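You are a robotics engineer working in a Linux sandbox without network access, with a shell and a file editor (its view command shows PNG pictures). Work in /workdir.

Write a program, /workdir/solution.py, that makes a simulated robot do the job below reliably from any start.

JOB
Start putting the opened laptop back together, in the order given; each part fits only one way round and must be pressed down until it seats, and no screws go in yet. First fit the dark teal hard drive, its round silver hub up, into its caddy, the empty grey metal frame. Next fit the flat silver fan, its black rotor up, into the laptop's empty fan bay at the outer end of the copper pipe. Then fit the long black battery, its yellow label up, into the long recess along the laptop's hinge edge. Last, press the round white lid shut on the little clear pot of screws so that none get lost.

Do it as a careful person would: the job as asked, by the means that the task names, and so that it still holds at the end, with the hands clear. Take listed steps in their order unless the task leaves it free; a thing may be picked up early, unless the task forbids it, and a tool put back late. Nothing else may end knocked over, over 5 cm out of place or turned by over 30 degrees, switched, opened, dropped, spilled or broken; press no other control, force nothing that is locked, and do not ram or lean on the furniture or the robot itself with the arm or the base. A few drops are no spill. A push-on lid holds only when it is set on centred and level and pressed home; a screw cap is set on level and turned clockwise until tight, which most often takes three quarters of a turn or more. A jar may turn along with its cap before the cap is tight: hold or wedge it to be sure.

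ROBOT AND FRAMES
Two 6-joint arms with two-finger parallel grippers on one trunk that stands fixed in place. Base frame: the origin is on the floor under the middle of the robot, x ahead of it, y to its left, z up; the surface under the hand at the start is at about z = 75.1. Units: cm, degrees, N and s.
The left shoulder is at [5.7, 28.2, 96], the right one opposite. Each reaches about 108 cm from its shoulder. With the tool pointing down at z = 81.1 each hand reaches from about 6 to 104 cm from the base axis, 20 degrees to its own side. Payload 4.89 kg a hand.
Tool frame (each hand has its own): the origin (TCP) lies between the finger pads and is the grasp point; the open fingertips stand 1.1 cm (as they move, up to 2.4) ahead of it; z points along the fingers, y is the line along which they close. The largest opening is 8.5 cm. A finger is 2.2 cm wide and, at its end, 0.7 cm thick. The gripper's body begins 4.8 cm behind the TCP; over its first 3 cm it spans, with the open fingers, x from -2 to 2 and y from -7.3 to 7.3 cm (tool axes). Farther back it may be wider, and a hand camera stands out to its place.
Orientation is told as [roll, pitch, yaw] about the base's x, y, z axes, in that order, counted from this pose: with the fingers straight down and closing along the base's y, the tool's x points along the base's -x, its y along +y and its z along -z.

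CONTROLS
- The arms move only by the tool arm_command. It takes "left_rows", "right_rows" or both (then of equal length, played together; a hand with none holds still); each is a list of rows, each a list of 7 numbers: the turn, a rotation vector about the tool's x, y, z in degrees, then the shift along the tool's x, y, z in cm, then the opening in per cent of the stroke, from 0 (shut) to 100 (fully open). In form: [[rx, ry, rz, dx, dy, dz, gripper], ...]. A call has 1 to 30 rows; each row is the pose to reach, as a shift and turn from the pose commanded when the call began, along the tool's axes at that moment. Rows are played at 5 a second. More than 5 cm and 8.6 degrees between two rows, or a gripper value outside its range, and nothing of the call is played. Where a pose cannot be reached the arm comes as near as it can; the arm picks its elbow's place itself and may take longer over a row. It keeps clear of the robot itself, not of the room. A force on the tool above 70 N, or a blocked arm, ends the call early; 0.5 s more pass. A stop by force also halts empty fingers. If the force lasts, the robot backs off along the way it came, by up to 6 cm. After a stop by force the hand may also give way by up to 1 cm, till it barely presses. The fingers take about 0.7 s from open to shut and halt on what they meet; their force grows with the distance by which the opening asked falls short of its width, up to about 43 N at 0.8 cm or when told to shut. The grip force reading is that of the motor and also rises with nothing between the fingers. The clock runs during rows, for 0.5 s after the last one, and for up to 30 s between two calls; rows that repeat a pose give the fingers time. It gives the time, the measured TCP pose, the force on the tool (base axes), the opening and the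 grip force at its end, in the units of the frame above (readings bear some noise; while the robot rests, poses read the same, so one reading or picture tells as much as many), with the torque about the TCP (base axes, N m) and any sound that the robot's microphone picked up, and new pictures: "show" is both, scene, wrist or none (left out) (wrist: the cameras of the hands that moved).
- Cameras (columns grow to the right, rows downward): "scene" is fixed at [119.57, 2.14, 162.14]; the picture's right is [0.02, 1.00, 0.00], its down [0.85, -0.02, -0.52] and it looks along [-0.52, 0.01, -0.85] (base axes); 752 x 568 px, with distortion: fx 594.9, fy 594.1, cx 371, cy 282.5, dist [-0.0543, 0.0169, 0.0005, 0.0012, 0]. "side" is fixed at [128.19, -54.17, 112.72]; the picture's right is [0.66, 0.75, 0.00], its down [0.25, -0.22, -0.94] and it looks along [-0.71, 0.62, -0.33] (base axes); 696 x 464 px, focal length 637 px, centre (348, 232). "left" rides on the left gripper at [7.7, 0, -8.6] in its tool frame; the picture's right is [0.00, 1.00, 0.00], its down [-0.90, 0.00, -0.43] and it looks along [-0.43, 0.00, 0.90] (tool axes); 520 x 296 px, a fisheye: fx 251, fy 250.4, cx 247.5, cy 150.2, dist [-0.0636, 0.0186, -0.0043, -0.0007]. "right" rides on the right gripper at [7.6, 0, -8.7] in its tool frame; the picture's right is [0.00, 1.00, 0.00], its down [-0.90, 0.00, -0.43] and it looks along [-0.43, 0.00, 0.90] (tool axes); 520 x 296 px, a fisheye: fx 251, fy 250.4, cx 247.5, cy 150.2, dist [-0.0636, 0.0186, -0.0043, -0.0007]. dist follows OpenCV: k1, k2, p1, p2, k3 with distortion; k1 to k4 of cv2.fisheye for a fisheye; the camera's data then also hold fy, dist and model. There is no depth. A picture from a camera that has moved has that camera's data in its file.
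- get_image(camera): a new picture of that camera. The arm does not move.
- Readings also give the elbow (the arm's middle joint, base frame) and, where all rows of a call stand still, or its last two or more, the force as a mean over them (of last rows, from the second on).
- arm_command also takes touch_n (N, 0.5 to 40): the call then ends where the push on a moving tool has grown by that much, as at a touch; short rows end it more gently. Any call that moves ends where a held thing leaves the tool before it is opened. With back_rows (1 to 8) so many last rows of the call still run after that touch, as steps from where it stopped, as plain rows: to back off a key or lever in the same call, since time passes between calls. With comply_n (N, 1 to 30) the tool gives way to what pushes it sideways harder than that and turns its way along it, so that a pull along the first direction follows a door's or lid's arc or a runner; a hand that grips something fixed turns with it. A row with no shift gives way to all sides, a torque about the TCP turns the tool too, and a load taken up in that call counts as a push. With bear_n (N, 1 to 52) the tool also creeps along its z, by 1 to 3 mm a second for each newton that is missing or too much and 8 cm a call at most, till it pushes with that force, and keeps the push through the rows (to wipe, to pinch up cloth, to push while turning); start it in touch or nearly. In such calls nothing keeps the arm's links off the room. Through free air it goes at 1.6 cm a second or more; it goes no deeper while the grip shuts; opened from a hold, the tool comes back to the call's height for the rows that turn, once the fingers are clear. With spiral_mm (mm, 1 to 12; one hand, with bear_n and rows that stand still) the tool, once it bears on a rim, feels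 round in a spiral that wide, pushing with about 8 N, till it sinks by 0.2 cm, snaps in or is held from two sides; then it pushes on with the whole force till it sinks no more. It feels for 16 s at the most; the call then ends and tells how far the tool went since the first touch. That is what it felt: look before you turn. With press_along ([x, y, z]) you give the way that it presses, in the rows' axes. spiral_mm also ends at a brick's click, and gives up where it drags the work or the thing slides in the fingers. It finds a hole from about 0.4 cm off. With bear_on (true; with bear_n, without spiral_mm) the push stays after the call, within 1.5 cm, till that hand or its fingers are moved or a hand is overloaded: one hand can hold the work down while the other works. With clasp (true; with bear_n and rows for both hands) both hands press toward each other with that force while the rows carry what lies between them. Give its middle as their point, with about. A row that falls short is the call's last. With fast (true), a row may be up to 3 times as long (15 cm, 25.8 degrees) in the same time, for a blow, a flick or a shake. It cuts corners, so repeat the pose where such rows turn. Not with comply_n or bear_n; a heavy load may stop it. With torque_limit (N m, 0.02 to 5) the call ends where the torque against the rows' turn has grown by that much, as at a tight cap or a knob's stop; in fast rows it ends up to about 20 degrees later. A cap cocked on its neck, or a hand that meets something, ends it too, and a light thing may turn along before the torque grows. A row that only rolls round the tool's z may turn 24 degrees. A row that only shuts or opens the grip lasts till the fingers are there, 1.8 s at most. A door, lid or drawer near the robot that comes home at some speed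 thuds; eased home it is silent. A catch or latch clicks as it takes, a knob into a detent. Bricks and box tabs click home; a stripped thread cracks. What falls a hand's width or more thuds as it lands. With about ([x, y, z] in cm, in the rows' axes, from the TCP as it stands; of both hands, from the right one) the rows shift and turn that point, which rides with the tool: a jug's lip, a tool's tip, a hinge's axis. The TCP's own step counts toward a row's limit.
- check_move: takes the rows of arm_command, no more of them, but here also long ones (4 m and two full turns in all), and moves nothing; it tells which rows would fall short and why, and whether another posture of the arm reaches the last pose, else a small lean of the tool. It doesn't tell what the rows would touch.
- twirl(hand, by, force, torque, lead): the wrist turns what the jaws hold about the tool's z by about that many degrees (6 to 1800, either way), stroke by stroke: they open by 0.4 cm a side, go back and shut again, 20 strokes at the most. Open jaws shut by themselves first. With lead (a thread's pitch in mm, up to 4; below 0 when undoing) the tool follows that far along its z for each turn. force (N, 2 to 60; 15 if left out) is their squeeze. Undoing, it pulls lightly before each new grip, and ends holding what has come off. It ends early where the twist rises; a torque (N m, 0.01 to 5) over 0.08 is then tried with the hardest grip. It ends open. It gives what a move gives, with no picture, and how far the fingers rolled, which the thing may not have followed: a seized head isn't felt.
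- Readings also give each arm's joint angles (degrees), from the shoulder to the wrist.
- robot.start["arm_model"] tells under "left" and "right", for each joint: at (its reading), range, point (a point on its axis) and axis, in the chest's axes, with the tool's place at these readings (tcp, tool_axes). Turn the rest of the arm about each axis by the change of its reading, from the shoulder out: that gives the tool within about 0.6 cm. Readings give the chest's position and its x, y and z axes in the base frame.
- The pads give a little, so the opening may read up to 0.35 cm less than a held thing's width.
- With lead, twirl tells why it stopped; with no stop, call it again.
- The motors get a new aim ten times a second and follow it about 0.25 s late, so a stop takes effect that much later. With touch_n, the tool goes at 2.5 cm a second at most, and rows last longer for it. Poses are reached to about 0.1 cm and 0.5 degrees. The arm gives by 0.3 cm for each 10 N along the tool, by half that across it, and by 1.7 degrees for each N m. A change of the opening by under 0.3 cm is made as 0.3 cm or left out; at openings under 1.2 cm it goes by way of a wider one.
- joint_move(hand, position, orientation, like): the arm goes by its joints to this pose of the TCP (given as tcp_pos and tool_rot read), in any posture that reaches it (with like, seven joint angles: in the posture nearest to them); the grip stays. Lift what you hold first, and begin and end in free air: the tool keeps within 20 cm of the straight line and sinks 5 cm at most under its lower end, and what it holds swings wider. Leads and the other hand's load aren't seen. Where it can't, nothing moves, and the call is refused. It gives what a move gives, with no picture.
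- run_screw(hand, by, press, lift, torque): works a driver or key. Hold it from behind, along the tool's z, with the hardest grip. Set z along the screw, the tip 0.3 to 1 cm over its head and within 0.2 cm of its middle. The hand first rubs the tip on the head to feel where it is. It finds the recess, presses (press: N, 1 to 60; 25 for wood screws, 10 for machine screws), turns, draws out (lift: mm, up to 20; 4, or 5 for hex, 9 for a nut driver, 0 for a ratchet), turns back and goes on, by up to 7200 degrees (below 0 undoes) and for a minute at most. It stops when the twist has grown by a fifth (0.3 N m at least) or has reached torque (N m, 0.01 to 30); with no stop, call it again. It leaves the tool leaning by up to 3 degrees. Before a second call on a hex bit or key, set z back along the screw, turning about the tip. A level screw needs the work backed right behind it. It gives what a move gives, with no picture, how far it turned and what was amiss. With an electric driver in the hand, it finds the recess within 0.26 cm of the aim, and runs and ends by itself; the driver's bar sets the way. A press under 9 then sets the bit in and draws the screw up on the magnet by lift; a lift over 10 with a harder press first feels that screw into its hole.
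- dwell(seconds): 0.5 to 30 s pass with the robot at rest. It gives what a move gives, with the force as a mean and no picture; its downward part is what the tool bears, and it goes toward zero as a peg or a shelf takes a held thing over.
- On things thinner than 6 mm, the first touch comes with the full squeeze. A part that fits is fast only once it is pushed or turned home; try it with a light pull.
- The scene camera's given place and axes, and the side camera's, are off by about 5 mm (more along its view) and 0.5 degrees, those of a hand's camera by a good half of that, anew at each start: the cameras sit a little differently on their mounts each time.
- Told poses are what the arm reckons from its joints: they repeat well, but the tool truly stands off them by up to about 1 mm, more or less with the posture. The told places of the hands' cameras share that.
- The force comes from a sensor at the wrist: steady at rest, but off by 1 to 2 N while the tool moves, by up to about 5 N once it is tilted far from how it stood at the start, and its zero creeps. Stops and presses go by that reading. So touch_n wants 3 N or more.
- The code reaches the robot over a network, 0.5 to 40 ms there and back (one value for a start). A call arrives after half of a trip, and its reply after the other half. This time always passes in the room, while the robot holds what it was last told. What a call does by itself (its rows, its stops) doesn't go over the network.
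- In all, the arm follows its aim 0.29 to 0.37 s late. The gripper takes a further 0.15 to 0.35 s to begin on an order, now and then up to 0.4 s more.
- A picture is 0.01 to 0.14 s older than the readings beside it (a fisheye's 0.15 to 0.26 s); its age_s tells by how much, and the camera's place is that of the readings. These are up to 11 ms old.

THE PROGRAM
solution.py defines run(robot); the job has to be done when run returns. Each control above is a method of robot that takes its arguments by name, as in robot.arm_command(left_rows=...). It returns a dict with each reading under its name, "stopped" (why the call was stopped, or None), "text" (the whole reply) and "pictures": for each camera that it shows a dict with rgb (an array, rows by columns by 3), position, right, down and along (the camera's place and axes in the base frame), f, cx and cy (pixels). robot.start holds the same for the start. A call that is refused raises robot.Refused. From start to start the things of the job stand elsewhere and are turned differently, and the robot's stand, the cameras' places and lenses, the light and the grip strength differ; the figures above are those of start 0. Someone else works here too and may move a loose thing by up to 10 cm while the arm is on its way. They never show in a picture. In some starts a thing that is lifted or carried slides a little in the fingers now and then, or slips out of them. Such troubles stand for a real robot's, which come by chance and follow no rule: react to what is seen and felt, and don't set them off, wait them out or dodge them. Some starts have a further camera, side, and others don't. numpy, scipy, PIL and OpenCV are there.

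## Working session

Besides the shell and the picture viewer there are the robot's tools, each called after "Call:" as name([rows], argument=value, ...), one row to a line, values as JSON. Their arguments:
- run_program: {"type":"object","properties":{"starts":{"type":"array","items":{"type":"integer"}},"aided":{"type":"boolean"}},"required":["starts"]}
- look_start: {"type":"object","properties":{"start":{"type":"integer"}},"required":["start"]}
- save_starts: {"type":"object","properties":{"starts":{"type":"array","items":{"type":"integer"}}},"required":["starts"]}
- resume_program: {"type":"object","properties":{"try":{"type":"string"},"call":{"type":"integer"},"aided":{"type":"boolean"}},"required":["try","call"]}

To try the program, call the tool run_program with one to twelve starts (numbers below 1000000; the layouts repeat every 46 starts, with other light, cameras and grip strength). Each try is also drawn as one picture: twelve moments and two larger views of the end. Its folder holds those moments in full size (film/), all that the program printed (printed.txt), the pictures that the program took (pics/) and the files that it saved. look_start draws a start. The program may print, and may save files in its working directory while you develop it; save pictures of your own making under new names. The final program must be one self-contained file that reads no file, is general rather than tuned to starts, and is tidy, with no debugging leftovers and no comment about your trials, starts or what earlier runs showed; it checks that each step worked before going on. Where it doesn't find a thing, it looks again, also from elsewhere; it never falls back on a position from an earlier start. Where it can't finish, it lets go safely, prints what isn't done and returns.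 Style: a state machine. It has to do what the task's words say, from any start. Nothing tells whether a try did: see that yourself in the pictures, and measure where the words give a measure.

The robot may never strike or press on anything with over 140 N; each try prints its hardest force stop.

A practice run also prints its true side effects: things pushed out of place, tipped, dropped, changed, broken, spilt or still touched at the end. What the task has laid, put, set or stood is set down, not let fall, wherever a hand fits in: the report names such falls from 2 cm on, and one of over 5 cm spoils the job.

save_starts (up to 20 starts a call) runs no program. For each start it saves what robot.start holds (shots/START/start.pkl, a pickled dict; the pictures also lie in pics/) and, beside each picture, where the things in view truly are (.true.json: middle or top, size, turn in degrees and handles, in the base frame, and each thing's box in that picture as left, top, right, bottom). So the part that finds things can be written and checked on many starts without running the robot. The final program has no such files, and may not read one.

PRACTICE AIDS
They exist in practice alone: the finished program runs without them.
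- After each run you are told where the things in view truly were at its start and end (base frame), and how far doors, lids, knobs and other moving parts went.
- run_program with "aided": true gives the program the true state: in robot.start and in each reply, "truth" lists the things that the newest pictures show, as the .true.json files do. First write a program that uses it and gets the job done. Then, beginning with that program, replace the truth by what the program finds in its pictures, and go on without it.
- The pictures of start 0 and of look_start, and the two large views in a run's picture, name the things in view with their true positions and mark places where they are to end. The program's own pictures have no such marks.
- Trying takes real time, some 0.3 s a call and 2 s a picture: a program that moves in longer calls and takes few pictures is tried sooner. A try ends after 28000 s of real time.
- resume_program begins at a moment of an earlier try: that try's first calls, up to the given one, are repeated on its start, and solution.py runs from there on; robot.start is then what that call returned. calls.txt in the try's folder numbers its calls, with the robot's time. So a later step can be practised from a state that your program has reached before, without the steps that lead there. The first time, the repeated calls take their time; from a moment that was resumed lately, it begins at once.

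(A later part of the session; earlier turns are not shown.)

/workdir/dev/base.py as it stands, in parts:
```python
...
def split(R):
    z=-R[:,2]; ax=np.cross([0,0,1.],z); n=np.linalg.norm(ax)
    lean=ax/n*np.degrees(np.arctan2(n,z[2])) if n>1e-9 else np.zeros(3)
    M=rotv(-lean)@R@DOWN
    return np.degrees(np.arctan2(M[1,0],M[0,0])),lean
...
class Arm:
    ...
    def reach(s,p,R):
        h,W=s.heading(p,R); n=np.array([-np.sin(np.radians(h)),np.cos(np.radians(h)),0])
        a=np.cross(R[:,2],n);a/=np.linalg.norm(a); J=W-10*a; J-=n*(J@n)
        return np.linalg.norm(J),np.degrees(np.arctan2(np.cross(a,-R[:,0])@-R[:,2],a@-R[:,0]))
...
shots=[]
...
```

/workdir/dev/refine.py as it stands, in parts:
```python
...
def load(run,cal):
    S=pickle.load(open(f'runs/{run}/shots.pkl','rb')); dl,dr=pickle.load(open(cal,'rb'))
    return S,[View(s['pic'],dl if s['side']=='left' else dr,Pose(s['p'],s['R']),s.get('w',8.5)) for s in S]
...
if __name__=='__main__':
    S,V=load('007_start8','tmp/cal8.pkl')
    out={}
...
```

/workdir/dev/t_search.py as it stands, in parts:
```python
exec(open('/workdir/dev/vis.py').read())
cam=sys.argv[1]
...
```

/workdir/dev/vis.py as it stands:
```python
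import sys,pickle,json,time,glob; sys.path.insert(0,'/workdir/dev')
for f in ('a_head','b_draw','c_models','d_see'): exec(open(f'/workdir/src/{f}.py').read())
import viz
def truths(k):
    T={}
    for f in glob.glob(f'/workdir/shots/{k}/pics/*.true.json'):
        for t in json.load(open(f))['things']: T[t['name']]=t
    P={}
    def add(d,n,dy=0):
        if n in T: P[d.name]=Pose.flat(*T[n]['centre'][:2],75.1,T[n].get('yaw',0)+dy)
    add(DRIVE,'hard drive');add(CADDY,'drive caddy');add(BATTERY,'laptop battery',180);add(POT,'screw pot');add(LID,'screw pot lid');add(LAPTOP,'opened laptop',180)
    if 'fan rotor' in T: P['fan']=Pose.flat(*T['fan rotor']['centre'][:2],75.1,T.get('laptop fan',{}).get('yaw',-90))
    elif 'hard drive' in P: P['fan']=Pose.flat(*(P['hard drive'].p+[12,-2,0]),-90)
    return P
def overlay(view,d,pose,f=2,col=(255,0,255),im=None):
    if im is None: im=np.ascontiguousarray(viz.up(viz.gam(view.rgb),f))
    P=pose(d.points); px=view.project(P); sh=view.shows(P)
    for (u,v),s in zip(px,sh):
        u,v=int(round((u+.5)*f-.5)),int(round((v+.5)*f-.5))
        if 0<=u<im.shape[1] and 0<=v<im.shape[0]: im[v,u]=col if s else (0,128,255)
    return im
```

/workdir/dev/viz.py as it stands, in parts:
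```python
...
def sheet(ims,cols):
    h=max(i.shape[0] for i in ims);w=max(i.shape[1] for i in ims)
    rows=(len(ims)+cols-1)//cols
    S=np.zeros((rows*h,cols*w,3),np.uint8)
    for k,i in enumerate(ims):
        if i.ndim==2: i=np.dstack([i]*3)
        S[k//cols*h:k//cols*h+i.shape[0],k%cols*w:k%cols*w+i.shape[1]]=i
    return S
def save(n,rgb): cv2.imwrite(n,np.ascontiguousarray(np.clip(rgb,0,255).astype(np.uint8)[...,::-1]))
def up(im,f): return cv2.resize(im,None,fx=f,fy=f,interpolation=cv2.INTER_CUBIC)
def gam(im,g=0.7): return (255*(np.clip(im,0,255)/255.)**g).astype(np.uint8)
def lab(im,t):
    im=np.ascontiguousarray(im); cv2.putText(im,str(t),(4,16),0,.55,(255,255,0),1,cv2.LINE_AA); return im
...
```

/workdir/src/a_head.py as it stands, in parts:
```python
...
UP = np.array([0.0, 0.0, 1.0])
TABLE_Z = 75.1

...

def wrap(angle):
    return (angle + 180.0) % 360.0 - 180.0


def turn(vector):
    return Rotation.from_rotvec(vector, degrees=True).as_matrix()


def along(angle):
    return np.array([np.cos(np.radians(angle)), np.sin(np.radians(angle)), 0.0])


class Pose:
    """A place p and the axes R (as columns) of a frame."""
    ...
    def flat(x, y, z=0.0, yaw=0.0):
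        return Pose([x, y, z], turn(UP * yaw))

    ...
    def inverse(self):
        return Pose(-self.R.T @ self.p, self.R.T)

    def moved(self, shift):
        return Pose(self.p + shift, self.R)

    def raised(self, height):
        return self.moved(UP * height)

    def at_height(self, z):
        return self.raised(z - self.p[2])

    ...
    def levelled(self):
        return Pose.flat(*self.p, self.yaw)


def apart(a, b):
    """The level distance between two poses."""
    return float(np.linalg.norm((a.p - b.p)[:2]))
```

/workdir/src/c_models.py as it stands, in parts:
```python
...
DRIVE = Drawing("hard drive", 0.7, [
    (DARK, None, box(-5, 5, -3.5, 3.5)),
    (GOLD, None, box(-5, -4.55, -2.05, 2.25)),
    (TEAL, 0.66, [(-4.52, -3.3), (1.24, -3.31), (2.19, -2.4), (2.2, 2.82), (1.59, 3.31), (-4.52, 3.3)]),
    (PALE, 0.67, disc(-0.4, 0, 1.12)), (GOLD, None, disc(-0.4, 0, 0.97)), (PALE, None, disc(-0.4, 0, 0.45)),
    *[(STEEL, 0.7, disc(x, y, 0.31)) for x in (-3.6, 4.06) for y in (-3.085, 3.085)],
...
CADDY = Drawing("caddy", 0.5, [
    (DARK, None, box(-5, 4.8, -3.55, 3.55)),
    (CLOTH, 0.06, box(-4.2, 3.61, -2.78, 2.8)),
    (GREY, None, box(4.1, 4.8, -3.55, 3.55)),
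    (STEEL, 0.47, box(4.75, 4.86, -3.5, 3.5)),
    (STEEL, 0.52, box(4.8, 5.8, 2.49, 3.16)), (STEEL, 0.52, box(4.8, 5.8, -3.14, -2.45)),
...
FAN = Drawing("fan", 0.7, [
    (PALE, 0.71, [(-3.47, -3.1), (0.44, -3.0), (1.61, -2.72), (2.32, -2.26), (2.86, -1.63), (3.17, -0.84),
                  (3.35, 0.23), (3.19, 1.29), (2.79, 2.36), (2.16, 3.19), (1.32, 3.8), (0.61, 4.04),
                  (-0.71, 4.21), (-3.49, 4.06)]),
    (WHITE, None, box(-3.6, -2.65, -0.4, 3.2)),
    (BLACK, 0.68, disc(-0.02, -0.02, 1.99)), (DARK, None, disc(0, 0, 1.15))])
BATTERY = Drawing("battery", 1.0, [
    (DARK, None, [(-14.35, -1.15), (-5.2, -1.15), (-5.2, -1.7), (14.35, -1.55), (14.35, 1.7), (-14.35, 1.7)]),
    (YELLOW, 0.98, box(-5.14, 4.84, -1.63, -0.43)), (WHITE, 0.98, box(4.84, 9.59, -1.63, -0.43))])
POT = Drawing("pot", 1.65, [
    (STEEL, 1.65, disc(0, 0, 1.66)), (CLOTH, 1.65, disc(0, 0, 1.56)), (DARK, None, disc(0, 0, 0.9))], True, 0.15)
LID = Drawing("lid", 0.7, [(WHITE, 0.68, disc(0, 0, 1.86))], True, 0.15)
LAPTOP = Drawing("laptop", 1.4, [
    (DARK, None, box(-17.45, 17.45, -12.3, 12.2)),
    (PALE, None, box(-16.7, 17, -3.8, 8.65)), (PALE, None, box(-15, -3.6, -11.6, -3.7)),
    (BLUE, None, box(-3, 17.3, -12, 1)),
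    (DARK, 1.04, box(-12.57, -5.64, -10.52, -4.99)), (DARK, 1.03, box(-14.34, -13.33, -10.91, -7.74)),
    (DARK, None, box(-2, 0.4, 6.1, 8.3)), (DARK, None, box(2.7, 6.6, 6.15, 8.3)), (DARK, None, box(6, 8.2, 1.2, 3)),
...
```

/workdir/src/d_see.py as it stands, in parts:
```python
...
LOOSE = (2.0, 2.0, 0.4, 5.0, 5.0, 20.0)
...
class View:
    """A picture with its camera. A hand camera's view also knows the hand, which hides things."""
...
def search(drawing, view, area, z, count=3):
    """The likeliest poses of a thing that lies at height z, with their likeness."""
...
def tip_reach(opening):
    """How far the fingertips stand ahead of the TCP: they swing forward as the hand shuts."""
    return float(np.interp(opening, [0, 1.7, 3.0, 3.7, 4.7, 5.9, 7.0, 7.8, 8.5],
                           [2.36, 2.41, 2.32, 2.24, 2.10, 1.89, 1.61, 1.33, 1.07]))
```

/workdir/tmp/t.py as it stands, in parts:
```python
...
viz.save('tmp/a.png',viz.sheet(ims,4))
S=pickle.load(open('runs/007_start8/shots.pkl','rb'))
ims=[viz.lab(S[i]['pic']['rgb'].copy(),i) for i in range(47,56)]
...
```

```bash
cd /workdir && cat > src/e_arm.py <<'EOF'


# ------------------------------------------------------------------ the hands

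STROKE = 8.5
CAMERA_PLACE = np.array([-7.65, 0.0, 8.65])
SEAT_SOUNDS = ("snap", "click")


def hand_pose(place, yaw, lean=0.0):
    """A hand that looks along yaw; with a lean above zero its fingers point that way too."""
    return Pose(place, turn(UP * yaw) @ turn([0.0, -lean, 0.0]))


class Hand:
    """An arm with its gripper and camera.

    Its poses are those of the tool frame stood upright: z runs up the fingers to the wrist,
    y is the line along which they close, and the camera looks along x.
    """

    def __init__(self, robot, side):
        self.robot, self.side = robot, side
        self.sign = 1 if side == "left" else -1
        self.base = np.array([6.0, 42.0 * self.sign, 96.0])
        self.rest = hand_pose([42.0, 52.0 * self.sign, 100.0], 0.0)
        self.mount, self.snapped = None, False
        self.read(robot.start)
        self.aim, self.order = self.pose, self.opening

    def read(self, reply):
        angles = Rotation.from_euler("xyz", reply[self.side + "_tool_rot"], degrees=True)
        self.pose = Pose(reply[self.side + "_tcp_pos"], angles.as_matrix())
        self.force = np.array(reply[self.side + "_wrist_force"], float)
        self.opening = reply[self.side + "_grip_width"]
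        self.squeeze = reply[self.side + "_grasp_force"]
        heard = [line for line in reply.get("text", "").splitlines() if line.startswith("heard")]
        self.snapped |= any(sound in line for line in heard for sound in SEAT_SOUNDS)

    def posture(self, pose):
        """The arm's heading, how far it has to stretch and the angle of its last joint."""
        wrist = pose.p + 24.2 * pose.R[:, 2] - self.base
        offset = np.arcsin(min(1.0, 13.4 / np.hypot(*wrist[:2])))
        heading = np.degrees(np.arctan2(wrist[1], wrist[0]) + self.sign * offset)
        across = along(heading + 90)
        link = np.cross(across, pose.R[:, 2])
        link /= np.linalg.norm(link)
        joint = wrist - 10.0 * link
        roll = np.degrees(np.arctan2(np.cross(link, pose.R[:, 0]) @ pose.R[:, 2], link @ pose.R[:, 0]))
        return heading, float(np.linalg.norm(joint - across * (joint @ across))), float(roll)

    def reaches(self, pose, spare=0.0):
        _, stretch, roll = self.posture(pose)
        return 20.0 < stretch < 81.2 - spare and abs(roll) < 172.0 - 4 * spare

    def path(self, goal, step):
        """Poses from the present aim to the goal; the wrist turns the way that its range allows."""
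        ends = []
        for pose in (self.aim, goal):
            heading = self.posture(pose)[0]
            lean = Rotation.from_matrix(pose.R @ turn(UP * -pose.yaw)).as_rotvec(degrees=True)
            ends.append(np.r_[pose.p, heading + wrap(pose.yaw - heading), lean])
        change = ends[1] - ends[0]
        count = int(np.ceil(max(1, np.linalg.norm(change[:3]) / step, np.linalg.norm(change[3:]) / min(8, 3 * step))))
        ways = (ends[0] + change * k / count for k in range(1, count + 1))
        return [Pose(way[:3], turn(way[4:]) @ turn(UP * way[3])) for way in ways]

    def play(self, poses, **options):
        """Go through the poses; gives why the arm stopped early, or None."""
        for first in range(0, len(poses), 20):
            batch = poses[first:first + 20]
            steps = [self.aim.inverse() @ pose for pose in batch]
            rows = [np.r_[FLIP @ Rotation.from_matrix(step.R).as_rotvec(degrees=True), FLIP @ step.p,
                          np.clip(100 * self.order / STROKE, 0, 100)].tolist() for step in steps]
            reply = self.robot.arm_command(**{self.side + "_rows": rows}, **options)
            self.read(reply)
            self.aim = batch[-1]
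            if reply["stopped"] or np.linalg.norm(self.pose.p - self.aim.p) > 3.0:
                self.aim = self.pose
                return reply["stopped"] or "out of reach"
        return None

    def move(self, *goals, step=4.0, rest=0, **options):
        for goal in goals:
            poses = self.path(goal, step)
            stopped = self.play(poses + poses[-1:] * (rest if goal is goals[-1] else 0), **options)
            if stopped:
                return stopped
        return None

    def settle(self, goal, within=0.05, step=2.0):
        """Go to a pose in free air, and correct until the readings agree with it."""
        for _ in range(4):
            stopped = self.move(goal, step=step, rest=3)
            miss = goal.inverse() @ self.pose
            if stopped or (np.linalg.norm(miss.p) < within and abs(miss.yaw) < 4 * within):
                return stopped
            self.aim = self.pose
        return None

    def open_to(self, width, rest=5):
        self.order = float(np.clip(width, 0.0, STROKE))
        return self.play([self.aim] * rest)

    def feel_down(self, depth, step=0.1):
        """Sink until something is touched; tells whether it was."""
        return self.move(self.aim.raised(-depth), step=step, touch_n=3.5) is not None

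    def look(self):
        reply = self.robot.get_image(camera=self.side)
        self.read(reply)
        return View(reply["pictures"][self.side], self.mount, self.pose @ Pose([0, 0, 0], FLIP), self.opening)
EOF
sed -i 's/^TABLE_Z = 75.1/FLIP = np.diag([-1.0, 1.0, -1.0])\nTABLE_Z = 75.1/' src/a_head.py
cat > dev/dbg.py <<'EOF'


# ---- debugging hooks
import pickle, time
LOG=[]; TRUE={}
_read=Hand.read
def _r(self,reply):
    _read(self,reply); self.reply=reply
    for t in reply.get('truth',[]) or []: TRUE[t['name']]=t
    known=('stops so far','left_','right_','chest','time','left joints','right joints')
    extra=[l[:160] for l in reply.get('text','').split('\n') if l.startswith('heard')]
    if extra: print('      >>',reply['time'],*extra)
Hand.read=_r
def st(h,tag=''):
    r=h.reply; known=('stops so far','left_','right_','chest','time','left joints','right joints')
    extra=[l[:200] for l in r['text'].split('\n') if not l.startswith(known) and 'by as much as was asked' not in l]
    print('%-8s t%.0f'%(tag,r['time']),h.pose.p,np.round(h.pose.p-h.aim.p,2),r[h.side+'_tool_rot'],'F',h.force,'M',r[h.side+'_moment'],'w',h.opening,h.squeeze,*extra)
_look=Hand.look
def _l(self):
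    v=_look(self); v.number=len(LOG)
    LOG.append(dict(pic=v.data,mount=self.mount,pose=(self.pose.p,self.pose.R),w=self.opening,side=self.side,truth=self.reply.get('truth'),fits=[],time=self.reply['time']))
    return v
Hand.look=_l
_fit=fit_drawing
def fit_drawing(d,g,views,*a,**k):
    s=_fit(d,g,views,*a,**k)
    for v in views:
        if hasattr(v,'number'): LOG[v.number]['fits'].append((d.name,s.pose.p,s.pose.R,s.fit,s.shown,[(x.name,p.p,p.R) for x,p in v.screens],g.p,g.R))
    return s
def dump(): pickle.dump(LOG,open('log.pkl','wb'))
def P(p): return '(%.2f %.2f %.2f | %.2f t%.1f)'%(*p.p,p.yaw,p.tilt)
def SS(s): return '%s fit %.2f shown %.2f'%(P(s.pose),s.fit,s.shown)
def tt(*names):
    for n in names:
        if n in TRUE: t=TRUE.pop(n); print('      truth',n,t['centre'],t.get('yaw'),t.get('tilt'),t.get('foot_top_z'))
EOF
cat > dev/xlib.py <<'EOF'

def vp(spot,yaw,h=14.,back=4.):
    hp=hand_pose([0,0,0],yaw); cam=np.array([spot[0],spot[1],TABLE_Z+h])-along(yaw)*back
    return hp.moved(cam-hp.R@CAMERA_PLACE)
def fly(H,goal,z=None,**k):
    z=max(H.aim.p[2],goal.p[2]) if z is None else z
    return H.move(H.aim.at_height(z),goal.at_height(z),goal,**k)
def scene(robot):
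    v=View(robot.get_image(camera='scene')['pictures']['scene']); W={}
    for d in (DRIVE,CADDY,FAN,BATTERY,POT,LID,LAPTOP):
        F=search(d,v,[(35,105),(-35,35)],TABLE_Z)
        if F: W[d]=F[0][1]; print(d.name,round(F[0][0],2),P(F[0][1]))
    return W
def near(d,v,g,r=4):
    F=search(d,v,[(g.p[0]-r,g.p[0]+r),(g.p[1]-r,g.p[1]+r)],g.p[2],1)
    return fit_drawing(d,F[0][1] if F else g,[v])
def calib(H,W):
    V=[]
    for x,y,a in ((4,0,-85),(8,2,0),(4,3,85)):
        fly(H,vp(W[LAPTOP]([x,y,0]),a,17,4),rest=4); V.append(H.look())
    s=near(LAPTOP,V[0],W[LAPTOP]); print('first',SS(s))
    s=fit_drawing(LAPTOP,s.pose,V,reaches=(14,8,5,3,2,2),mount=np.zeros(6)); print('calib',SS(s),np.round(s.mount,3))
    H.mount=s.mount; W[LAPTOP]=s.pose
def see(H,W,d,yaw,h=13,back=4.5,spot=(0,0,0)):
    fly(H,vp(W[d](spot),yaw,h,back),rest=4); s=near(d,H.look(),W[d]); print('see',d.name,SS(s)); W[d]=s.pose; return s
def pick(H,W,d,g,w,h,extra=1.1):
    "g: grasp in thing frame (z ignored), h tip height"
    G=(W[d]@g).at_height(W[d].p[2]+tip_reach(w+extra)); H.order=w+extra
    fly(H,G.raised(2.5),rest=4); s=fit_drawing(d,W[d],[H.look()]); print('pre',SS(s)); W[d]=s.pose
    G=(W[d]@g).at_height(W[d].p[2]+tip_reach(H.opening))
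    H.move(G.raised(.5),step=1,rest=1); t=H.feel_down(1.); st(H,'table'); print('   table err',round(H.pose.p[2]-G.p[2],2),t)
    z=H.pose.p[2]-tip_reach(H.opening)+tip_reach(w)+h
    H.settle(G.at_height(z),within=.08); H.open_to(w-1,7); st(H,'shut')
    s=fit_drawing(d,W[d],[H.look()]); held=H.pose.inverse()@s.pose; print('held0',P(held),round(s.fit,2))
    H.move(H.aim.raised(3.4),step=1,rest=3); st(H,'lifted')
    s=fit_drawing(d,H.pose@held,[H.look()],play=LOOSE); held=H.pose.inverse()@s.pose; print('held1',P(held),round(s.fit,2))
    return held
def align(H,W,d,held,holder,seat,above,n=2):
    goal=(W[holder]@seat).raised(above)@held.inverse()
    goal=goal.levelled()
    print('   fly',fly(H,goal,step=3,rest=3)); st(H,'hover')
    for k in range(n+1):
        v=H.look(); s=fit_drawing(d,H.pose@held,[v],play=(2,2,.03,2,2,20)); held=H.pose.inverse()@s.pose
        v.screens=[(d,s.pose)]; t=fit_drawing(holder,W[holder],[v],reaches=(6,3,2)); W[holder]=t.pose
        rel=t.pose.inverse()@s.pose; print('align rel',P(rel),'held',P(held),round(s.fit,2),'holder',SS(t))
        if k==n or (apart(rel,seat)<.03 and abs(wrap(rel.yaw-seat.yaw))<.2): break
        goal=((W[holder]@seat).raised(above)@held.levelled().inverse()).levelled(); H.aim=H.pose; H.move(goal,rest=4)
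    return held
def rel(H,W,d,holder,guess,tag=''):
    H.move(H.aim,rest=2); v=H.look()
    s=fit_drawing(d,W[holder]@guess,[v],play=LOOSE); v.screens=[(d,s.pose)]; t=fit_drawing(holder,W[holder],[v],reaches=(8,4,2)); W[holder]=t.pose; W[d]=s.pose
    print('REL',tag,P(t.pose.inverse()@s.pose),round(s.fit,2),'holder',SS(t)); return t.pose.inverse()@s.pose
def press(H,p,yaw,w,fs=(10,25,40)):
    H.order=w; G=hand_pose(p,yaw).raised(tip_reach(w)); fly(H,G.raised(.8),z=max(H.aim.p[2],G.p[2]+1.5),rest=4)
    H.feel_down(1.6); st(H,'ptouch'); z0=H.pose.p[2]; A=H.aim
    for f in fs:
        H.move(A.raised(-f*.03),step=.1,rest=2); st(H,'push%d'%f)
    H.move(A.raised(2),step=.5,rest=2); st(H,'off')
EOF
cat > dev/x1.py <<'EOF'

def run(robot):
  try:
    L=Hand(robot,'left');R=Hand(robot,'right')
    R.move(R.rest); L.move(L.rest); W=scene(robot); calib(L,W)
    see(L,W,CADDY,W[CADDY].yaw,back=6); see(L,W,DRIVE,0)
    seat=Pose.flat(-.35,.015,.06)
    held=pick(L,W,DRIVE,Pose.flat(0,0),7,.25)
    held=align(L,W,DRIVE,held,CADDY,seat,1.2)
    L.feel_down(1.4); st(L,'touch'); rel(L,W,DRIVE,CADDY,W[CADDY].inverse()@L.pose@held,'touch'); tt('hard drive','drive caddy')
    L.open_to(7.7); st(L,'open'); L.move(L.aim.raised(2),step=1); r=rel(L,W,DRIVE,CADDY,seat,'free'); tt('hard drive','drive caddy')
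    press(L,W[DRIVE]([0,0,.7]),W[DRIVE].yaw,3.5); rel(L,W,DRIVE,CADDY,seat,'pressed'); tt('hard drive','drive caddy')
    L.order=8.5; fly(L,L.aim.raised(3))
    see(L,W,FAN,-90); seat=Pose.flat(11.3,5.4,1.05,180)
    held=pick(L,W,FAN,Pose.flat(-.8,.55),7.24,.2)
    held=align(L,W,FAN,held,LAPTOP,seat,1.3)
    L.feel_down(1.6); st(L,'touch'); rel(L,W,FAN,LAPTOP,W[LAPTOP].inverse()@L.pose@held,'touch'); tt('laptop fan','fan rotor')
    L.open_to(7.8); st(L,'open'); L.move(L.aim.raised(2.5),step=1); r=rel(L,W,FAN,LAPTOP,seat,'free'); tt('laptop fan','fan rotor')
    press(L,W[FAN]([0,.3,.7]),W[FAN].yaw,4.4); rel(L,W,FAN,LAPTOP,seat,'pressed'); tt('laptop fan','fan rotor')
    L.order=8.5; fly(L,L.aim.raised(3))
    see(L,W,BATTERY,90); seat=Pose.flat(-.2,10.55,1.05,0)
    held=pick(L,W,BATTERY,Pose.flat(0,0),3.28,.2)
    held=align(L,W,BATTERY,held,LAPTOP,seat,1.3)
    L.feel_down(1.6); st(L,'touch'); rel(L,W,BATTERY,LAPTOP,W[LAPTOP].inverse()@L.pose@held,'touch'); tt('laptop battery')
    L.open_to(4.1); st(L,'open'); L.move(L.aim.raised(2.5),step=1); r=rel(L,W,BATTERY,LAPTOP,seat,'free'); tt('laptop battery')
    press(L,W[BATTERY]([0,-.3,1.]),W[BATTERY].yaw,0); rel(L,W,BATTERY,LAPTOP,seat,'pressed'); tt('laptop battery')
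    L.move(L.aim.raised(8),L.rest)
  finally: dump()
EOF
cat > mk.sh <<'EOF'
#!/bin/bash
# usage: mk.sh exp-file   (experiment build)
cat src/a_head.py src/b_draw.py src/c_models.py src/d_see.py src/e_arm.py dev/dbg.py dev/xlib.py $1 > solution.py; python -m py_compile solution.py
EOF
chmod +x mk.sh; ./mk.sh dev/x1.py
python - <<'EOF'
exec(open('/workdir/dev/vis.py').read()); exec(open('/workdir/src/e_arm.py').read())
S=pickle.load(open('runs/007_start8/shots.pkl','rb'))
class Rb: start=pickle.load(open('shots/32/start.pkl','rb'))
H=Hand(Rb,'left'); print(H.posture(H.pose),Rb.start['left_joint angles'])
exec(open('dev/base.py').read().replace('def wrap','def wrap2'))
A=Arm(Rb,'left')
for s in S[:46:6]:
    print(np.round(H.posture(Pose(s['p'],s['R']@FLIP)),1),np.round(A.reach(s['p'],s['R']),1))
# mount calibration on the laptop from saved close-ups
for ids in ([19,20,21],[22,23,24],[25,26,27,28],list(range(19,31))):
    V=[View(S[i]['pic'],None,Pose(S[i]['p'],S[i]['R']),8.5) for i in ids]
    s=fit_drawing(LAPTOP,Pose.flat(44.8,13.1,75.1,91.5),V,reaches=(14,8,5,3,2,2),mount=np.zeros(6))
    print(ids,[round(Pose(S[i]['p'],S[i]['R']@FLIP).yaw) for i in ids],np.round(s.pose.p,2),round(s.pose.yaw,2),round(s.fit,2),np.round(s.mount,3))
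print(pickle.load(open('tmp/cal8.pkl','rb')))
EOF
```

```text
(np.float64(2.1253319391319367), 47.92083100285986, -2.225331939131938) [-2.1, 3.7, 0.0, 108.3, 112.1, 90.0, -2.2]
[-8.5 63.   8.5] [63.   8.5]
[-10.   74.1 -80. ] [ 74.1 -80. ]
[-18.4  79.2 112.1] [ 79.2 112.1]
[  11.6   46.4 -104.1] [  46.4 -104.1]
[-18.4  26.3 158.2] [ 26.3 158.2]
[  -9.9   26.2 -140.1] [  26.2 -140.1]
[-5.9 36.5 95.8] [36.5 95.8]
[-35.5  78.3 -54.6] [ 78.3 -54.6]
[19, 20, 21] [0, 0, 0] [44.62 13.37 75.1 ] 91.08 0.91 [-0.002 -0.069  0.157 -0.063 -0.065 -0.213]
[22, 23, 24] [0, 140, 140] [44.63 13.33 75.1 ] 91.07 0.89 [-0.039 -0.078  0.173 -0.094 -0.093 -0.222]
[25, 26, 27, 28] [140, 160, 90, 0] [44.58 13.31 75.1 ] 90.92 0.92 [-0.037 -0.076  0.16  -0.172 -0.136 -0.021]
[19, 20, 21, 22, 23, 24, 25, 26, 27, 28, 29, 30] [0, 0, 0, 0, 140, 140, 140, 160, 90, 0, -90, -150] [44.63 13.33 75.1 ] 91.12 0.91 [-0.032 -0.087  0.173 -0.189 -0.129 -0.234]
(array([-0.03137953, -0.10097082,  0.16461732, -0.22455752, -0.12725708,
       -0.04055881]), array([-0.20497859, -0.09345515,  0.31818402, -0.06548961,  0.08590059,
        0.35994684]))
```

Call:
run_program(starts=[32], aided=true)

```text
start 32: the program crashed; ended at 20 s after 7 calls; force stops 0; side effects: none; picture: runs/010_start32/film.png
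truly, at the start (base frame, cm): drive caddy middle [84.8, -0.1, 75.4], turned 73.0 degrees; opened laptop middle [44.6, 13.3, 76.5], turned -89.0 degrees; screw pot middle [55.3, -9.0, 76.1], turned -90.0 degrees; 4 GB memory module middle [50.9, 21.2, 76.6], turned -89.0 degrees; copper heat sink middle [42.3, 24.5, 76.6], turned -89.0 degrees; screw pot lid middle [52.0, -18.0, 75.4], turned -90.0 degrees; wireless card middle [41.8, 18.1, 76.7], turned -89.0 degrees; solid state drive middle [70.5, -33.0, 75.4], turned -98.0 degrees; toothbrush middle [49.9, -8.3, 75.8], turned 23.0 degrees; laptop screen lid middle [44.7, 13.3, 75.3], turned to -0.0 degrees (shut 0.0, open 130.0); laptop battery middle [63.6, 11.4, 75.5], turned -90.0 degrees; hard drive middle [74.0, 18.0, 75.4], turned 0.0 degrees; 8 GB memory module middle [77.0, -40.0, 75.2], turned -78.0 degrees; steel parts dish middle [85.0, 33.0, 76.6], turned -90.0 degrees; fan rotor middle [86.0, 16.0, 75.4], turned to 0.0 degrees (shut 0.0, open 360.0); laptop charging plug middle [91.5, -28.9, 75.5], turned 0.0 degrees
truly, at the end (base frame, cm): drive caddy middle [84.8, -0.1, 75.4], turned 73.0 degrees; opened laptop middle [44.6, 13.3, 76.5], turned -89.0 degrees; screw pot middle [55.3, -9.0, 76.1], turned -90.0 degrees; laptop screen lid middle [44.7, 13.3, 75.3], turned to -0.0 degrees (shut 0.0, open 130.0); wireless card middle [41.8, 18.1, 76.7], turned -89.0 degrees; heat sink screw middle [45.3, 19.2, 76.7], turned -89.0 degrees; heat sink screw middle [48.2, 19.2, 76.7], turned -89.0 degrees; 4 GB memory module middle [50.9, 21.2, 76.6], turned -89.0 degrees; heat sink screw middle [45.4, 24.3, 76.7], turned -89.0 degrees; heat sink screw middle [48.2, 24.4, 76.7], turned -89.0 degrees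; copper heat sink middle [42.3, 24.5, 76.6], turned -89.0 degrees; laptop battery middle [63.6, 11.4, 75.5], turned -90.0 degrees; toothbrush middle [49.9, -8.3, 75.8], turned 23.0 degrees; hard drive middle [74.0, 18.0, 75.4], turned 0.0 degrees; screw pot lid middle [52.0, -18.0, 75.4], turned -90.0 degrees; laptop charger cord middle [69.3, -72.2, 77.6]
truly, parts that move: laptop screen lid turns from 0 (shut) to 130 (open) degrees: -0 at the start, -0 to -0 on the way, -0 at the end; fan rotor turns from 0 (shut) to 360 (open) degrees: 0 at the start, 0 to 0 on the way, 0 at the end
hard drive 0.62 (73.50 18.25 75.10 | 0.00 t0.0)
caddy 0.73 (84.41 0.34 75.10 | 75.00 t0.0)
fan 0.84 (85.55 16.15 75.10 | -90.00 t0.0)
battery 0.72 (63.35 11.90 75.10 | 90.00 t0.0)
pot 0.94 (54.74 -8.56 75.10 | 0.00 t0.0)
lid 1.0 (51.34 -17.56 75.10 | 0.00 t0.0)
laptop 0.66 (44.52 13.52 75.10 | 90.00 t0.0)
Traceback (most recent call last):
  File "solution.py", line 660, in run
    R.move(R.rest); L.move(L.rest); W=scene(robot); calib(L,W)
                                                    ~~~~~^^^^^
  File "solution.py", line 617, in calib
    fly(H,vp(W[LAPTOP]([x,y,0]),a,17,4),rest=4); V.append(H.look())
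                                                          ~~~~~~^^
  File "solution.py", line 582, in _l
    v=_look(self); v.number=len(LOG)
  File "solution.py", line 561, in look
    self.read(reply)
    ~~~~~~~~~^^^^^^^
  File "solution.py", line 570, in _r
    _read(self,reply); self.reply=reply
    ~~~~~^^^^^^^^^^^^
  File "solution.py", line 482, in read
    angles = Rotation.from_euler("xyz", reply[self.side + "_tool_rot"], degrees=True)
                                        ~~~~~^^^^^^^^^^^^^^^^^^^^^^^^^
KeyError: 'left_tool_rot'
```

```bash
cd /workdir && python - <<'EOF'
s=open('src/e_arm.py').read()
s=s.replace('''        reply = self.robot.get_image(camera=self.side)
        self.read(reply)
        return View(reply["pictures"][self.side], self.mount''','''        picture = self.robot.get_image(camera=self.side)["pictures"][self.side]
        return View(picture, self.mount''')
open('src/e_arm.py','w').write(s)
s=open('dev/dbg.py').read()
s=s.replace('''    v=_look(self); v.number=len(LOG)
''','''    if not hasattr(self.robot,'_gi'):
        gi=self.robot._gi=self.robot.get_image
    rb=self.robot
    class W:
        def get_image(s,**k):
            r=rb.get_image(**k); s.truth=r.get('truth')
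            for t in r.get('truth',[]) or []: TRUE[t['name']]=t
            return r
    self.robot=w=W(); v=_look(self); self.robot=rb; v.number=len(LOG)
''').replace("truth=self.reply.get('truth')","truth=w.truth").replace('''    if not hasattr(self.robot,'_gi'):
        gi=self.robot._gi=self.robot.get_image
''','')
open('dev/dbg.py','w').write(s)
EOF
./mk.sh dev/x1.py
```

```text
(no output)
```

Call:
run_program(starts=[32], aided=true)

```text
start 32: the program ran to its end; ended at 215 s after 151 calls; force stops 0; side effects: none; picture: runs/011_start32/film.png
truly, at the start (base frame, cm): drive caddy middle [84.8, -0.1, 75.4], turned 73.0 degrees; opened laptop middle [44.6, 13.3, 76.5], turned -89.0 degrees; screw pot middle [55.3, -9.0, 76.1], turned -90.0 degrees; 4 GB memory module middle [50.9, 21.2, 76.6], turned -89.0 degrees; copper heat sink middle [42.3, 24.5, 76.6], turned -89.0 degrees; screw pot lid middle [52.0, -18.0, 75.4], turned -90.0 degrees; wireless card middle [41.8, 18.1, 76.7], turned -89.0 degrees; solid state drive middle [70.5, -33.0, 75.4], turned -98.0 degrees; toothbrush middle [49.9, -8.3, 75.8], turned 23.0 degrees; laptop screen lid middle [44.7, 13.3, 75.3], turned to -0.0 degrees (shut 0.0, open 130.0); laptop battery middle [63.6, 11.4, 75.5], turned -90.0 degrees; hard drive middle [74.0, 18.0, 75.4], turned 0.0 degrees; 8 GB memory module middle [77.0, -40.0, 75.2], turned -78.0 degrees; steel parts dish middle [85.0, 33.0, 76.6], turned -90.0 degrees; fan rotor middle [86.0, 16.0, 75.4], turned to 0.0 degrees (shut 0.0, open 360.0); laptop charging plug middle [91.5, -28.9, 75.5], turned 0.0 degrees
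truly, at the end (base frame, cm): drive caddy middle [84.9, -0.1, 75.4], turned 73.0 degrees; opened laptop middle [44.6, 13.3, 76.5], turned -89.0 degrees; screw pot middle [55.3, -9.0, 76.1], turned -90.0 degrees; copper heat sink middle [42.3, 24.5, 76.6], turned -89.0 degrees; laptop fan middle [39.4, 24.4, 76.5], turned -88.0 degrees; fan rotor middle [38.9, 24.5, 76.5], turned to -0.2 degrees (shut 0.0, open 360.0); 4 GB memory module middle [50.9, 21.2, 76.6], turned -89.0 degrees; laptop charger cord middle [69.3, -72.2, 77.6]; wireless card middle [41.8, 18.1, 76.7], turned -89.0 degrees; solid state drive middle [70.5, -33.0, 75.4], turned -98.0 degrees; screw pot lid middle [52.0, -18.0, 75.4], turned -90.0 degrees; 8 GB memory module middle [77.0, -40.0, 75.2], turned -78.0 degrees
truly, parts that move: laptop screen lid turns from 0 (shut) to 130 (open) degrees: -0 at the start, -0 to -0 on the way, -0 at the end; fan rotor turns from 0 (shut) to 360 (open) degrees: 0 at the start, -0.2 to 0 on the way, -0.2 at the end
74 11.37 75.10 | 89.95 t0.0) fit 1.00 shown 1.00
pre (63.73 11.36 75.10 | 89.91 t0.0) fit 1.00 shown 0.60
table    t171 [63.62 11.25 77.31] [0. 0. 0.] [0.2, 0.0, 89.6] F [-0.7  0.5  0.8] M [-0.08, -0.05, 0.04] w 4.39 0.0
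   table err 0.07 True
shut     t175 [63.72 11.39 77.64] [-0.01  0.03 -0.01] [-0.2, 0.0, 90.1] F [0.1 0.4 0. ] M [-0.02, 0.06, 0.01] w 3.31 48.6
held0 (-0.02 -0.03 -2.54 | -0.34 t0.2) 1.0
lifted   t177 [63.72 11.37 81.05] [-0.01  0.01 -0.  ] [-0.2, 0.0, 90.1] F [ 0.   0.6 -2.2] M [-0.07, 0.0, 0.01] w 3.29 46.7
held1 (0.02 -0.03 -2.54 | -0.19 t0.5) 1.0
   fly None
hover    t182 [34.08 12.8  79.97] [-0.01 -0.08 -0.02] [0.0, -0.3, 91.6] F [ 0.1 -0.1 -1.6] M [0.03, -0.01, 0.01] w 3.29 46.5
align rel (-0.32 10.56 2.33 | 0.28 t0.5) held (0.02 -0.05 -2.54 | -0.26 t0.3) 1.0 holder (44.68 13.34 75.10 | 91.06 t0.0) fit 0.96 shown 0.08
align rel (-0.25 10.59 2.38 | -0.08 t0.4) held (0.03 -0.03 -2.54 | -0.25 t0.2) 1.0 holder (44.70 13.34 75.10 | 90.93 t0.0) fit 0.95 shown 0.08
align rel (-0.16 10.47 2.32 | -0.05 t0.3) held (0.00 -0.01 -2.54 | -0.22 t0.2) 1.0 holder (44.67 13.33 75.10 | 90.92 t0.0) fit 0.98 shown 0.08
touch    t189 [34.1  13.   78.75] [0. 0. 0.] [0.0, 0.2, 91.1] F [ 0.3  1.1 -2.6] M [-0.14, 0.03, 0.02] w 3.29 46.7
REL touch (-0.17 10.56 1.15 | -0.01 t0.5) 1.0 holder (44.72 13.32 75.10 | 90.86 t0.0) fit 0.84 shown 0.07
      truth laptop battery [34.1, 13.0, 76.7] -89.0 1 [76.1, 77.2]
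open     t192 [34.14 13.   78.86] [0.04 0.   0.11] [-0.2, 0.2, 91.1] F [-0.5  1.7  3. ] M [-0.14, -0.01, 0.04] w 4.12 0.1
REL free (-0.08 10.55 1.09 | 0.20 t1.2) 1.0 holder (44.69 13.32 75.10 | 91.07 t0.0) fit 0.94 shown 0.12
      truth laptop battery [34.0, 13.0, 76.6] -89.0 0 [76.1, 77.1]
ptouch   t202 [34.47 12.96 79.53] [0. 0. 0.] [0.0, -0.2, 91.6] F [0.  0.2 0.6] M [-0.02, -0.01, 0.01] w 0.0 31.8
push10   t203 [34.47 12.96 79.52] [0.   0.   0.29] [-0.1, -0.1, 91.6] F [-1.4  1.6  9. ] M [-0.03, 0.07, 0.02] w 0.0 42.2
push25   t205 [34.47 12.96 79.51] [0.   0.   0.73] [-0.1, -0.1, 91.6] F [-4.5  3.4 20.7] M [-0.04, 0.03, 0.0] w 0.0 42.0
push40   t207 [34.48 12.95 79.51] [ 0.01 -0.01  1.18] [-0.2, -0.1, 91.6] F [-6.9  5.  35. ] M [0.03, 0.17, 0.02] w 0.0 42.1
off      t210 [34.5  13.01 81.48] [ 0.03  0.05 -0.05] [-0.1, -0.2, 91.6] F [-0.1  0.6 -0.6] M [-0.05, -0.01, 0.0] w 0.0 32.0
REL pressed (-0.11 10.52 1.08 | 0.07 t0.5) 1.0 holder (44.65 13.31 75.10 | 91.13 t0.0) fit 0.92 shown 0.19
      truth laptop battery [34.1, 13.0, 76.6] -89.0 0 [76.1, 77.1]
```

```bash
cd /workdir && sed -n 8,62p runs/011_start32/printed.txt | cut -c1-220
```

```text
first (44.58 13.38 75.10 | 90.98 t0.0) fit 0.39 shown 0.37
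calib (44.67 13.33 75.10 | 91.14 t0.0) fit 0.91 shown 0.69 [-0.061 -0.004 -0.456 -0.254  0.03  -0.125]
see caddy (84.91 -0.15 75.10 | 73.22 t0.0) fit 0.68 shown 1.00
see hard drive (74.04 17.96 75.10 | -0.01 t0.0) fit 0.74 shown 1.00
pre (74.04 17.94 75.10 | -0.09 t0.0) fit 0.65 shown 1.00
table    t49 [74.01 17.98 76.35] [0. 0. 0.] [0.0, 0.2, -0.1] F [0.  0.1 1.3] M [-0.03, 0.02, 0.02] w 8.12 0.6
   table err 0.04 True
shut     t55 [73.99 17.98 76.98] [-0.05  0.04 -0.02] [0.0, 0.1, -0.1] F [-0.5  0.4  1.6] M [-0.1, 0.19, -0.05] w 6.97 44.5
held0 (0.06 -0.00 -1.88 | 0.06 t0.1) 0.57
lifted   t57 [74.   17.98 80.38] [-0.04  0.04 -0.02] [0.0, 0.2, -0.1] F [-0.2  0.5 -0.8] M [-0.06, -0.03, 0.0] w 6.97 44.0
held1 (0.08 0.00 -1.94 | 0.04 t0.2) 0.59
   fly None
hover    t62 [84.77 -0.5  78.29] [-0.    0.06 -0.01] [0.0, 0.2, 73.3] F [-0.4  0.4 -0.8] M [-0.04, -0.06, 0.0] w 6.97 44.3
align rel (-0.34 0.03 1.25 | 0.44 t0.3) held (0.09 -0.03 -1.94 | 0.18 t0.5) 0.75 holder (84.95 -0.11 75.10 | 73.03 t0.0) fit 0.57 shown 0.06
align rel (-0.35 0.01 1.20 | -0.21 t0.7) held (0.09 -0.00 -1.94 | 0.16 t0.3) 0.72 holder (84.92 -0.08 75.10 | 73.17 t0.0) fit 0.58 shown 0.07
align rel (-0.35 0.03 1.27 | -0.14 t0.3) held (0.07 -0.00 -1.94 | 0.17 t0.4) 0.73 holder (84.93 -0.11 75.10 | 73.11 t0.0) fit 0.65 shown 0.06
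touch    t68 [84.85 -0.52 77.76] [0. 0. 0.] [0.0, 0.2, 72.8] F [-0.2  0.1  0.4] M [-0.07, -0.01, -0.02] w 6.97 44.1
REL touch (-0.36 0.02 0.66 | -0.15 t0.5) 0.75 holder (84.93 -0.09 75.10 | 73.13 t0.0) fit 0.65 shown 0.06
      truth hard drive [84.8, -0.5, 76.2] 73.0 0 [75.8, 76.5]
      truth drive caddy [84.8, -0.1, 75.4] 73.0 0 [75.1, 75.8]
open     t71 [84.75 -0.54 77.74] [-0.1  -0.02 -0.02] [0.0, 0.2, 72.8] F [ 0.   0.  -0.1] M [0.04, -0.02, 0.02] w 7.68 0.0
REL free (-0.49 0.05 0.05 | -0.28 t0.1) 0.66 holder (84.96 -0.08 75.10 | 73.15 t0.0) fit 0.60 shown 0.64
      truth hard drive [84.7, -0.5, 75.5] 73.0 0 [75.1, 75.8]
      truth drive caddy [84.9, -0.1, 75.4] 73.0 0 [75.1, 75.8]
      >> 80.8 heard: snap
ptouch   t81 [84.74 -0.55 78.2 ] [0. 0. 0.] [0.0, 0.2, 72.8] F [-0.7  0.2  0.9] M [0.0, -0.03, 0.02] w 3.47 0.0 heard: snap
push10   t82 [84.75 -0.55 78.2 ] [0.01 0.   0.3 ] [-0.2, 0.0, 73.1] F [0.3 0.3 5.6] M [0.0, 0.11, 0.06] w 3.47 0.0
push25   t84 [84.76 -0.56 78.19] [ 0.02 -0.01  0.74] [-0.1, 0.0, 73.1] F [-2.   1.1 12.6] M [0.06, 0.11, 0.03] w 3.52 1.6
push40   t86 [84.76 -0.56 78.18] [ 0.02 -0.01  1.18] [-0.2, 0.0, 73.1] F [-1.7  1.7 20.6] M [0.1, 0.28, 0.01] w 3.56 2.2
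off      t89 [84.69 -0.54 80.19] [-0.05  0.01 -0.01] [-0.1, 0.0, 73.2] F [ 0.   0.2 -0.7] M [-0.03, 0.0, -0.01] w 3.47 0.1
REL pressed (-0.59 0.06 0.08 | 0.08 t0.5) 0.64 holder (85.00 -0.03 75.10 | 72.89 t0.0) fit 0.55 shown 0.26
      truth hard drive [84.7, -0.5, 75.5] 73.0 0 [75.2, 75.9]
      truth drive caddy [84.9, -0.1, 75.4] 73.0 0 [75.1, 75.8]
see fan (86.02 15.93 75.10 | -90.22 t0.0) fit 0.99 shown 1.00
pre (86.05 15.94 75.10 | -90.18 t0.0) fit 0.99 shown 1.00
table    t109 [86.5  16.81 76.34] [0. 0. 0.] [0.0, 0.0, -89.7] F [-0.1  0.6  3.1] M [-0.06, -0.01, 0.03] w 8.17 1.6
   table err 0.17 True
shut     t114 [86.56 16.73 76.88] [-0.04 -0.01  0.01] [0.0, 0.0, -90.2] F [-0.2  0.2  0.6] M [-0.01, 0.01, 0.03] w 7.25 46.1
held0 (0.80 -0.53 -1.78 | -0.10 t0.0) 0.93
lifted   t117 [86.59 16.74 80.2 ] [-0.01  0.   -0.07] [0.0, 0.0, -90.2] F [-0.4  0.8 -1. ] M [-0.09, -0.05, 0.0] w 7.25 45.6
held1 (0.81 -0.56 -1.79 | 0.00 t0.4) 0.96
   fly None
hover    t123 [39.6  25.44 79.07] [ 0.    0.11 -0.18] [0.2, 0.3, -89.2] F [-0.1  0.7  0.1] M [-0.09, -0.04, 0.01] w 7.25 45.0
align rel (11.46 5.38 2.17 | 179.68 t0.3) held (0.79 -0.57 -1.80 | -0.03 t0.4) 0.86 holder (44.64 13.30 75.10 | 91.10 t0.0) fit 0.88 shown 0.30
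align rel (11.36 5.37 2.38 | -179.86 t0.6) held (0.77 -0.55 -1.80 | -0.04 t0.4) 0.9 holder (44.64 13.30 75.10 | 91.12 t0.0) fit 0.85 shown 0.34
align rel (11.25 5.41 2.33 | -179.87 t0.2) held (0.80 -0.51 -1.79 | 0.04 t0.5) 0.91 holder (44.70 13.33 75.10 | 91.21 t0.0) fit 0.91 shown 0.34
touch    t130 [39.59 25.25 78.  ] [0. 0. 0.] [-0.2, 0.3, -88.7] F [0.2 0.4 1.1] M [-0.07, -0.03, 0.0] w 7.25 46.1
REL touch (11.23 5.42 1.11 | -179.96 t0.2) 0.95 holder (44.66 13.33 75.10 | 91.26 t0.0) fit 0.87 shown 0.31
      truth laptop fan [39.5, 24.3, 76.6] -89.0 0 [76.2, 76.9]
      truth fan rotor [39.0, 24.5, 76.6] None None None
open     t133 [39.55 25.25 77.99] [-0.04  0.   -0.01] [-0.3, 0.3, -88.7] F [-0.2  0.2  0.7] M [-0.01, -0.01, 0.01] w 7.8 0.1
REL free (11.24 5.46 1.02 | -179.94 t0.3) 0.88 holder (44.66 13.33 75.10 | 91.18 t0.0) fit 0.89 shown 0.41
      truth laptop fan [39.5, 24.4, 76.5] -89.0 0 [76.1, 76.8]
      truth fan rotor [38.9, 24.5, 76.5] None None None
ptouch   t142 [39.26 24.51 79.05] [0. 0. 0.] [0.2, -0.2, -88.7] F [0.4 0.1 0.5] M [0.0, 0.03, 0.03] w 4.39 0.5
```

```bash
cd /workdir && cat > dev/show.py <<'EOF'
exec(open('/workdir/dev/vis.py').read())
D={d.name:d for d in (DRIVE,CADDY,FAN,BATTERY,POT,LID,LAPTOP)}
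def getlog(run): return pickle.load(open(glob.glob(f'/workdir/runs/{run}*/log.pkl')[0],'rb'))
def mkview(e):
    if isinstance(e['pic']['rgb'],bytes): e['pic']=dict(e['pic'],rgb=cv2.imdecode(np.frombuffer(e['pic']['rgb'],np.uint8),1))
    if e['pose'] is None: return View(e['pic'])
    return View(e['pic'],e['mount'],Pose(*e['pose'])@Pose([0,0,0],FLIP),e['w'])
if __name__=='__main__':
    L=getlog(sys.argv[1]); f=float(sys.argv[3]) if len(sys.argv)>3 else 1.5; ims=[]
    if sys.argv[2]=='list':
        for i,e in enumerate(L): print(i,e['side'],e['time'],[(x[0],round(x[3],2)) for x in e['fits']])
        sys.exit()
    for i in eval('['+sys.argv[2]+']'):
        e=L[i]; v=mkview(e); im=np.ascontiguousarray(viz.up(viz.gam(v.rgb),f))
        if len(sys.argv)<=4:
          for n,p,R,fit,shown,scr,*_ in {x[0]:x for x in e['fits']}.values():
            v.screens=[(D[a],Pose(b,c)) for a,b,c in scr]; overlay(v,D[n],Pose(p,R),f,(255,0,255) if n not in ('caddy','laptop','pot') else (0,255,0),im)
        ims.append(viz.lab(im,'%d t%.0f '%(i,e['time'])+' '.join('%s %.2f'%(x[0][:4],x[3]) for x in e['fits'][-3:])))
    viz.save('/workdir/tmp/a.png',viz.sheet(ims,max(1,int(1600/ims[0].shape[1]))))
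EOF
python dev/show.py 011 list
```

```text
0 left 19.7 [('laptop', 0.39), ('laptop', 0.91)]
1 left 25.0 [('laptop', 0.91)]
2 left 30.4 [('laptop', 0.91)]
3 left 36.5 [('caddy', 0.68)]
4 left 41.9 [('hard drive', 0.74)]
5 left 45.6 [('hard drive', 0.65)]
6 left 55.0 [('hard drive', 0.57)]
7 left 57.1 [('hard drive', 0.59)]
8 left 62.1 [('hard drive', 0.75), ('caddy', 0.57)]
9 left 63.8 [('hard drive', 0.72), ('caddy', 0.58)]
10 left 65.5 [('hard drive', 0.73), ('caddy', 0.65)]
11 left 69.4 [('hard drive', 0.75), ('caddy', 0.65)]
12 left 73.5 [('hard drive', 0.66), ('caddy', 0.6)]
13 left 90.2 [('hard drive', 0.64), ('caddy', 0.55)]
14 left 101.4 [('fan', 0.99)]
15 left 105.0 [('fan', 0.99)]
16 left 114.5 [('fan', 0.93)]
17 left 116.6 [('fan', 0.96)]
18 left 122.7 [('fan', 0.86), ('laptop', 0.88)]
19 left 124.4 [('fan', 0.9), ('laptop', 0.85)]
20 left 126.1 [('fan', 0.91), ('laptop', 0.91)]
21 left 131.0 [('fan', 0.95), ('laptop', 0.87)]
22 left 135.5 [('fan', 0.88), ('laptop', 0.89)]
23 left 151.4 [('fan', 0.86), ('laptop', 0.94)]
24 left 163.3 [('battery', 1.0)]
25 left 167.8 [('battery', 1.0)]
26 left 175.3 [('battery', 1.0)]
27 left 177.4 [('battery', 1.0)]
28 left 182.3 [('battery', 1.0), ('laptop', 0.96)]
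29 left 184.0 [('battery', 1.0), ('laptop', 0.95)]
30 left 185.7 [('battery', 1.0), ('laptop', 0.98)]
31 left 190.6 [('battery', 1.0), ('laptop', 0.84)]
32 left 194.9 [('battery', 1.0), ('laptop', 0.94)]
33 left 210.9 [('battery', 1.0), ('laptop', 0.92)]
```

```bash
cd /workdir && sed -n 62,72p runs/011_start32/printed.txt | cut -c1-220; python dev/show.py 011 3,5,10,12,13,20,23,30,33 1.03
```

```text
ptouch   t142 [39.26 24.51 79.05] [0. 0. 0.] [0.2, -0.2, -88.7] F [0.4 0.1 0.5] M [0.0, 0.03, 0.03] w 4.39 0.5
push10   t144 [39.25 24.5  79.04] [-0.01 -0.01  0.29] [0.1, -0.2, -88.7] F [0.6 0.4 8.7] M [0.01, 0.13, 0.01] w 4.44 1.3
push25   t146 [39.26 24.5  79.02] [ 0.   -0.01  0.72] [0.1, -0.2, -88.7] F [-1.9  1.4 20.5] M [-0.02, 0.25, 0.03] w 4.49 3.5
push40   t148 [39.4  24.48 79.04] [ 0.14 -0.03  1.19] [-0.4, -0.2, -88.7] F [-2.3  2.6 34.2] M [-0.08, 0.45, 0.0] w 4.28 6.9
off      t150 [39.21 24.48 81.04] [-0.05 -0.03 -0.01] [0.1, -0.2, -88.7] F [ 0.   0.3 -1. ] M [-0.03, 0.0, 0.02] w 4.44 0.0
REL pressed (11.25 5.52 1.05 | -179.50 t0.3) 0.86 holder (44.68 13.33 75.10 | 91.27 t0.0) fit 0.94 shown 0.42
      truth laptop fan [39.4, 24.4, 76.5] -88.0 0 [76.1, 76.8]
      truth fan rotor [38.9, 24.5, 76.5] None None None
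see battery (63.74 11.37 75.10 | 89.95 t0.0) fit 1.00 shown 1.00
pre (63.73 11.36 75.10 | 89.91 t0.0) fit 1.00 shown 0.60
table    t171 [63.62 11.25 77.31] [0. 0. 0.] [0.2, 0.0, 89.6] F [-0.7  0.5  0.8] M [-0.08, -0.05, 0.04] w 4.39 0.0
```

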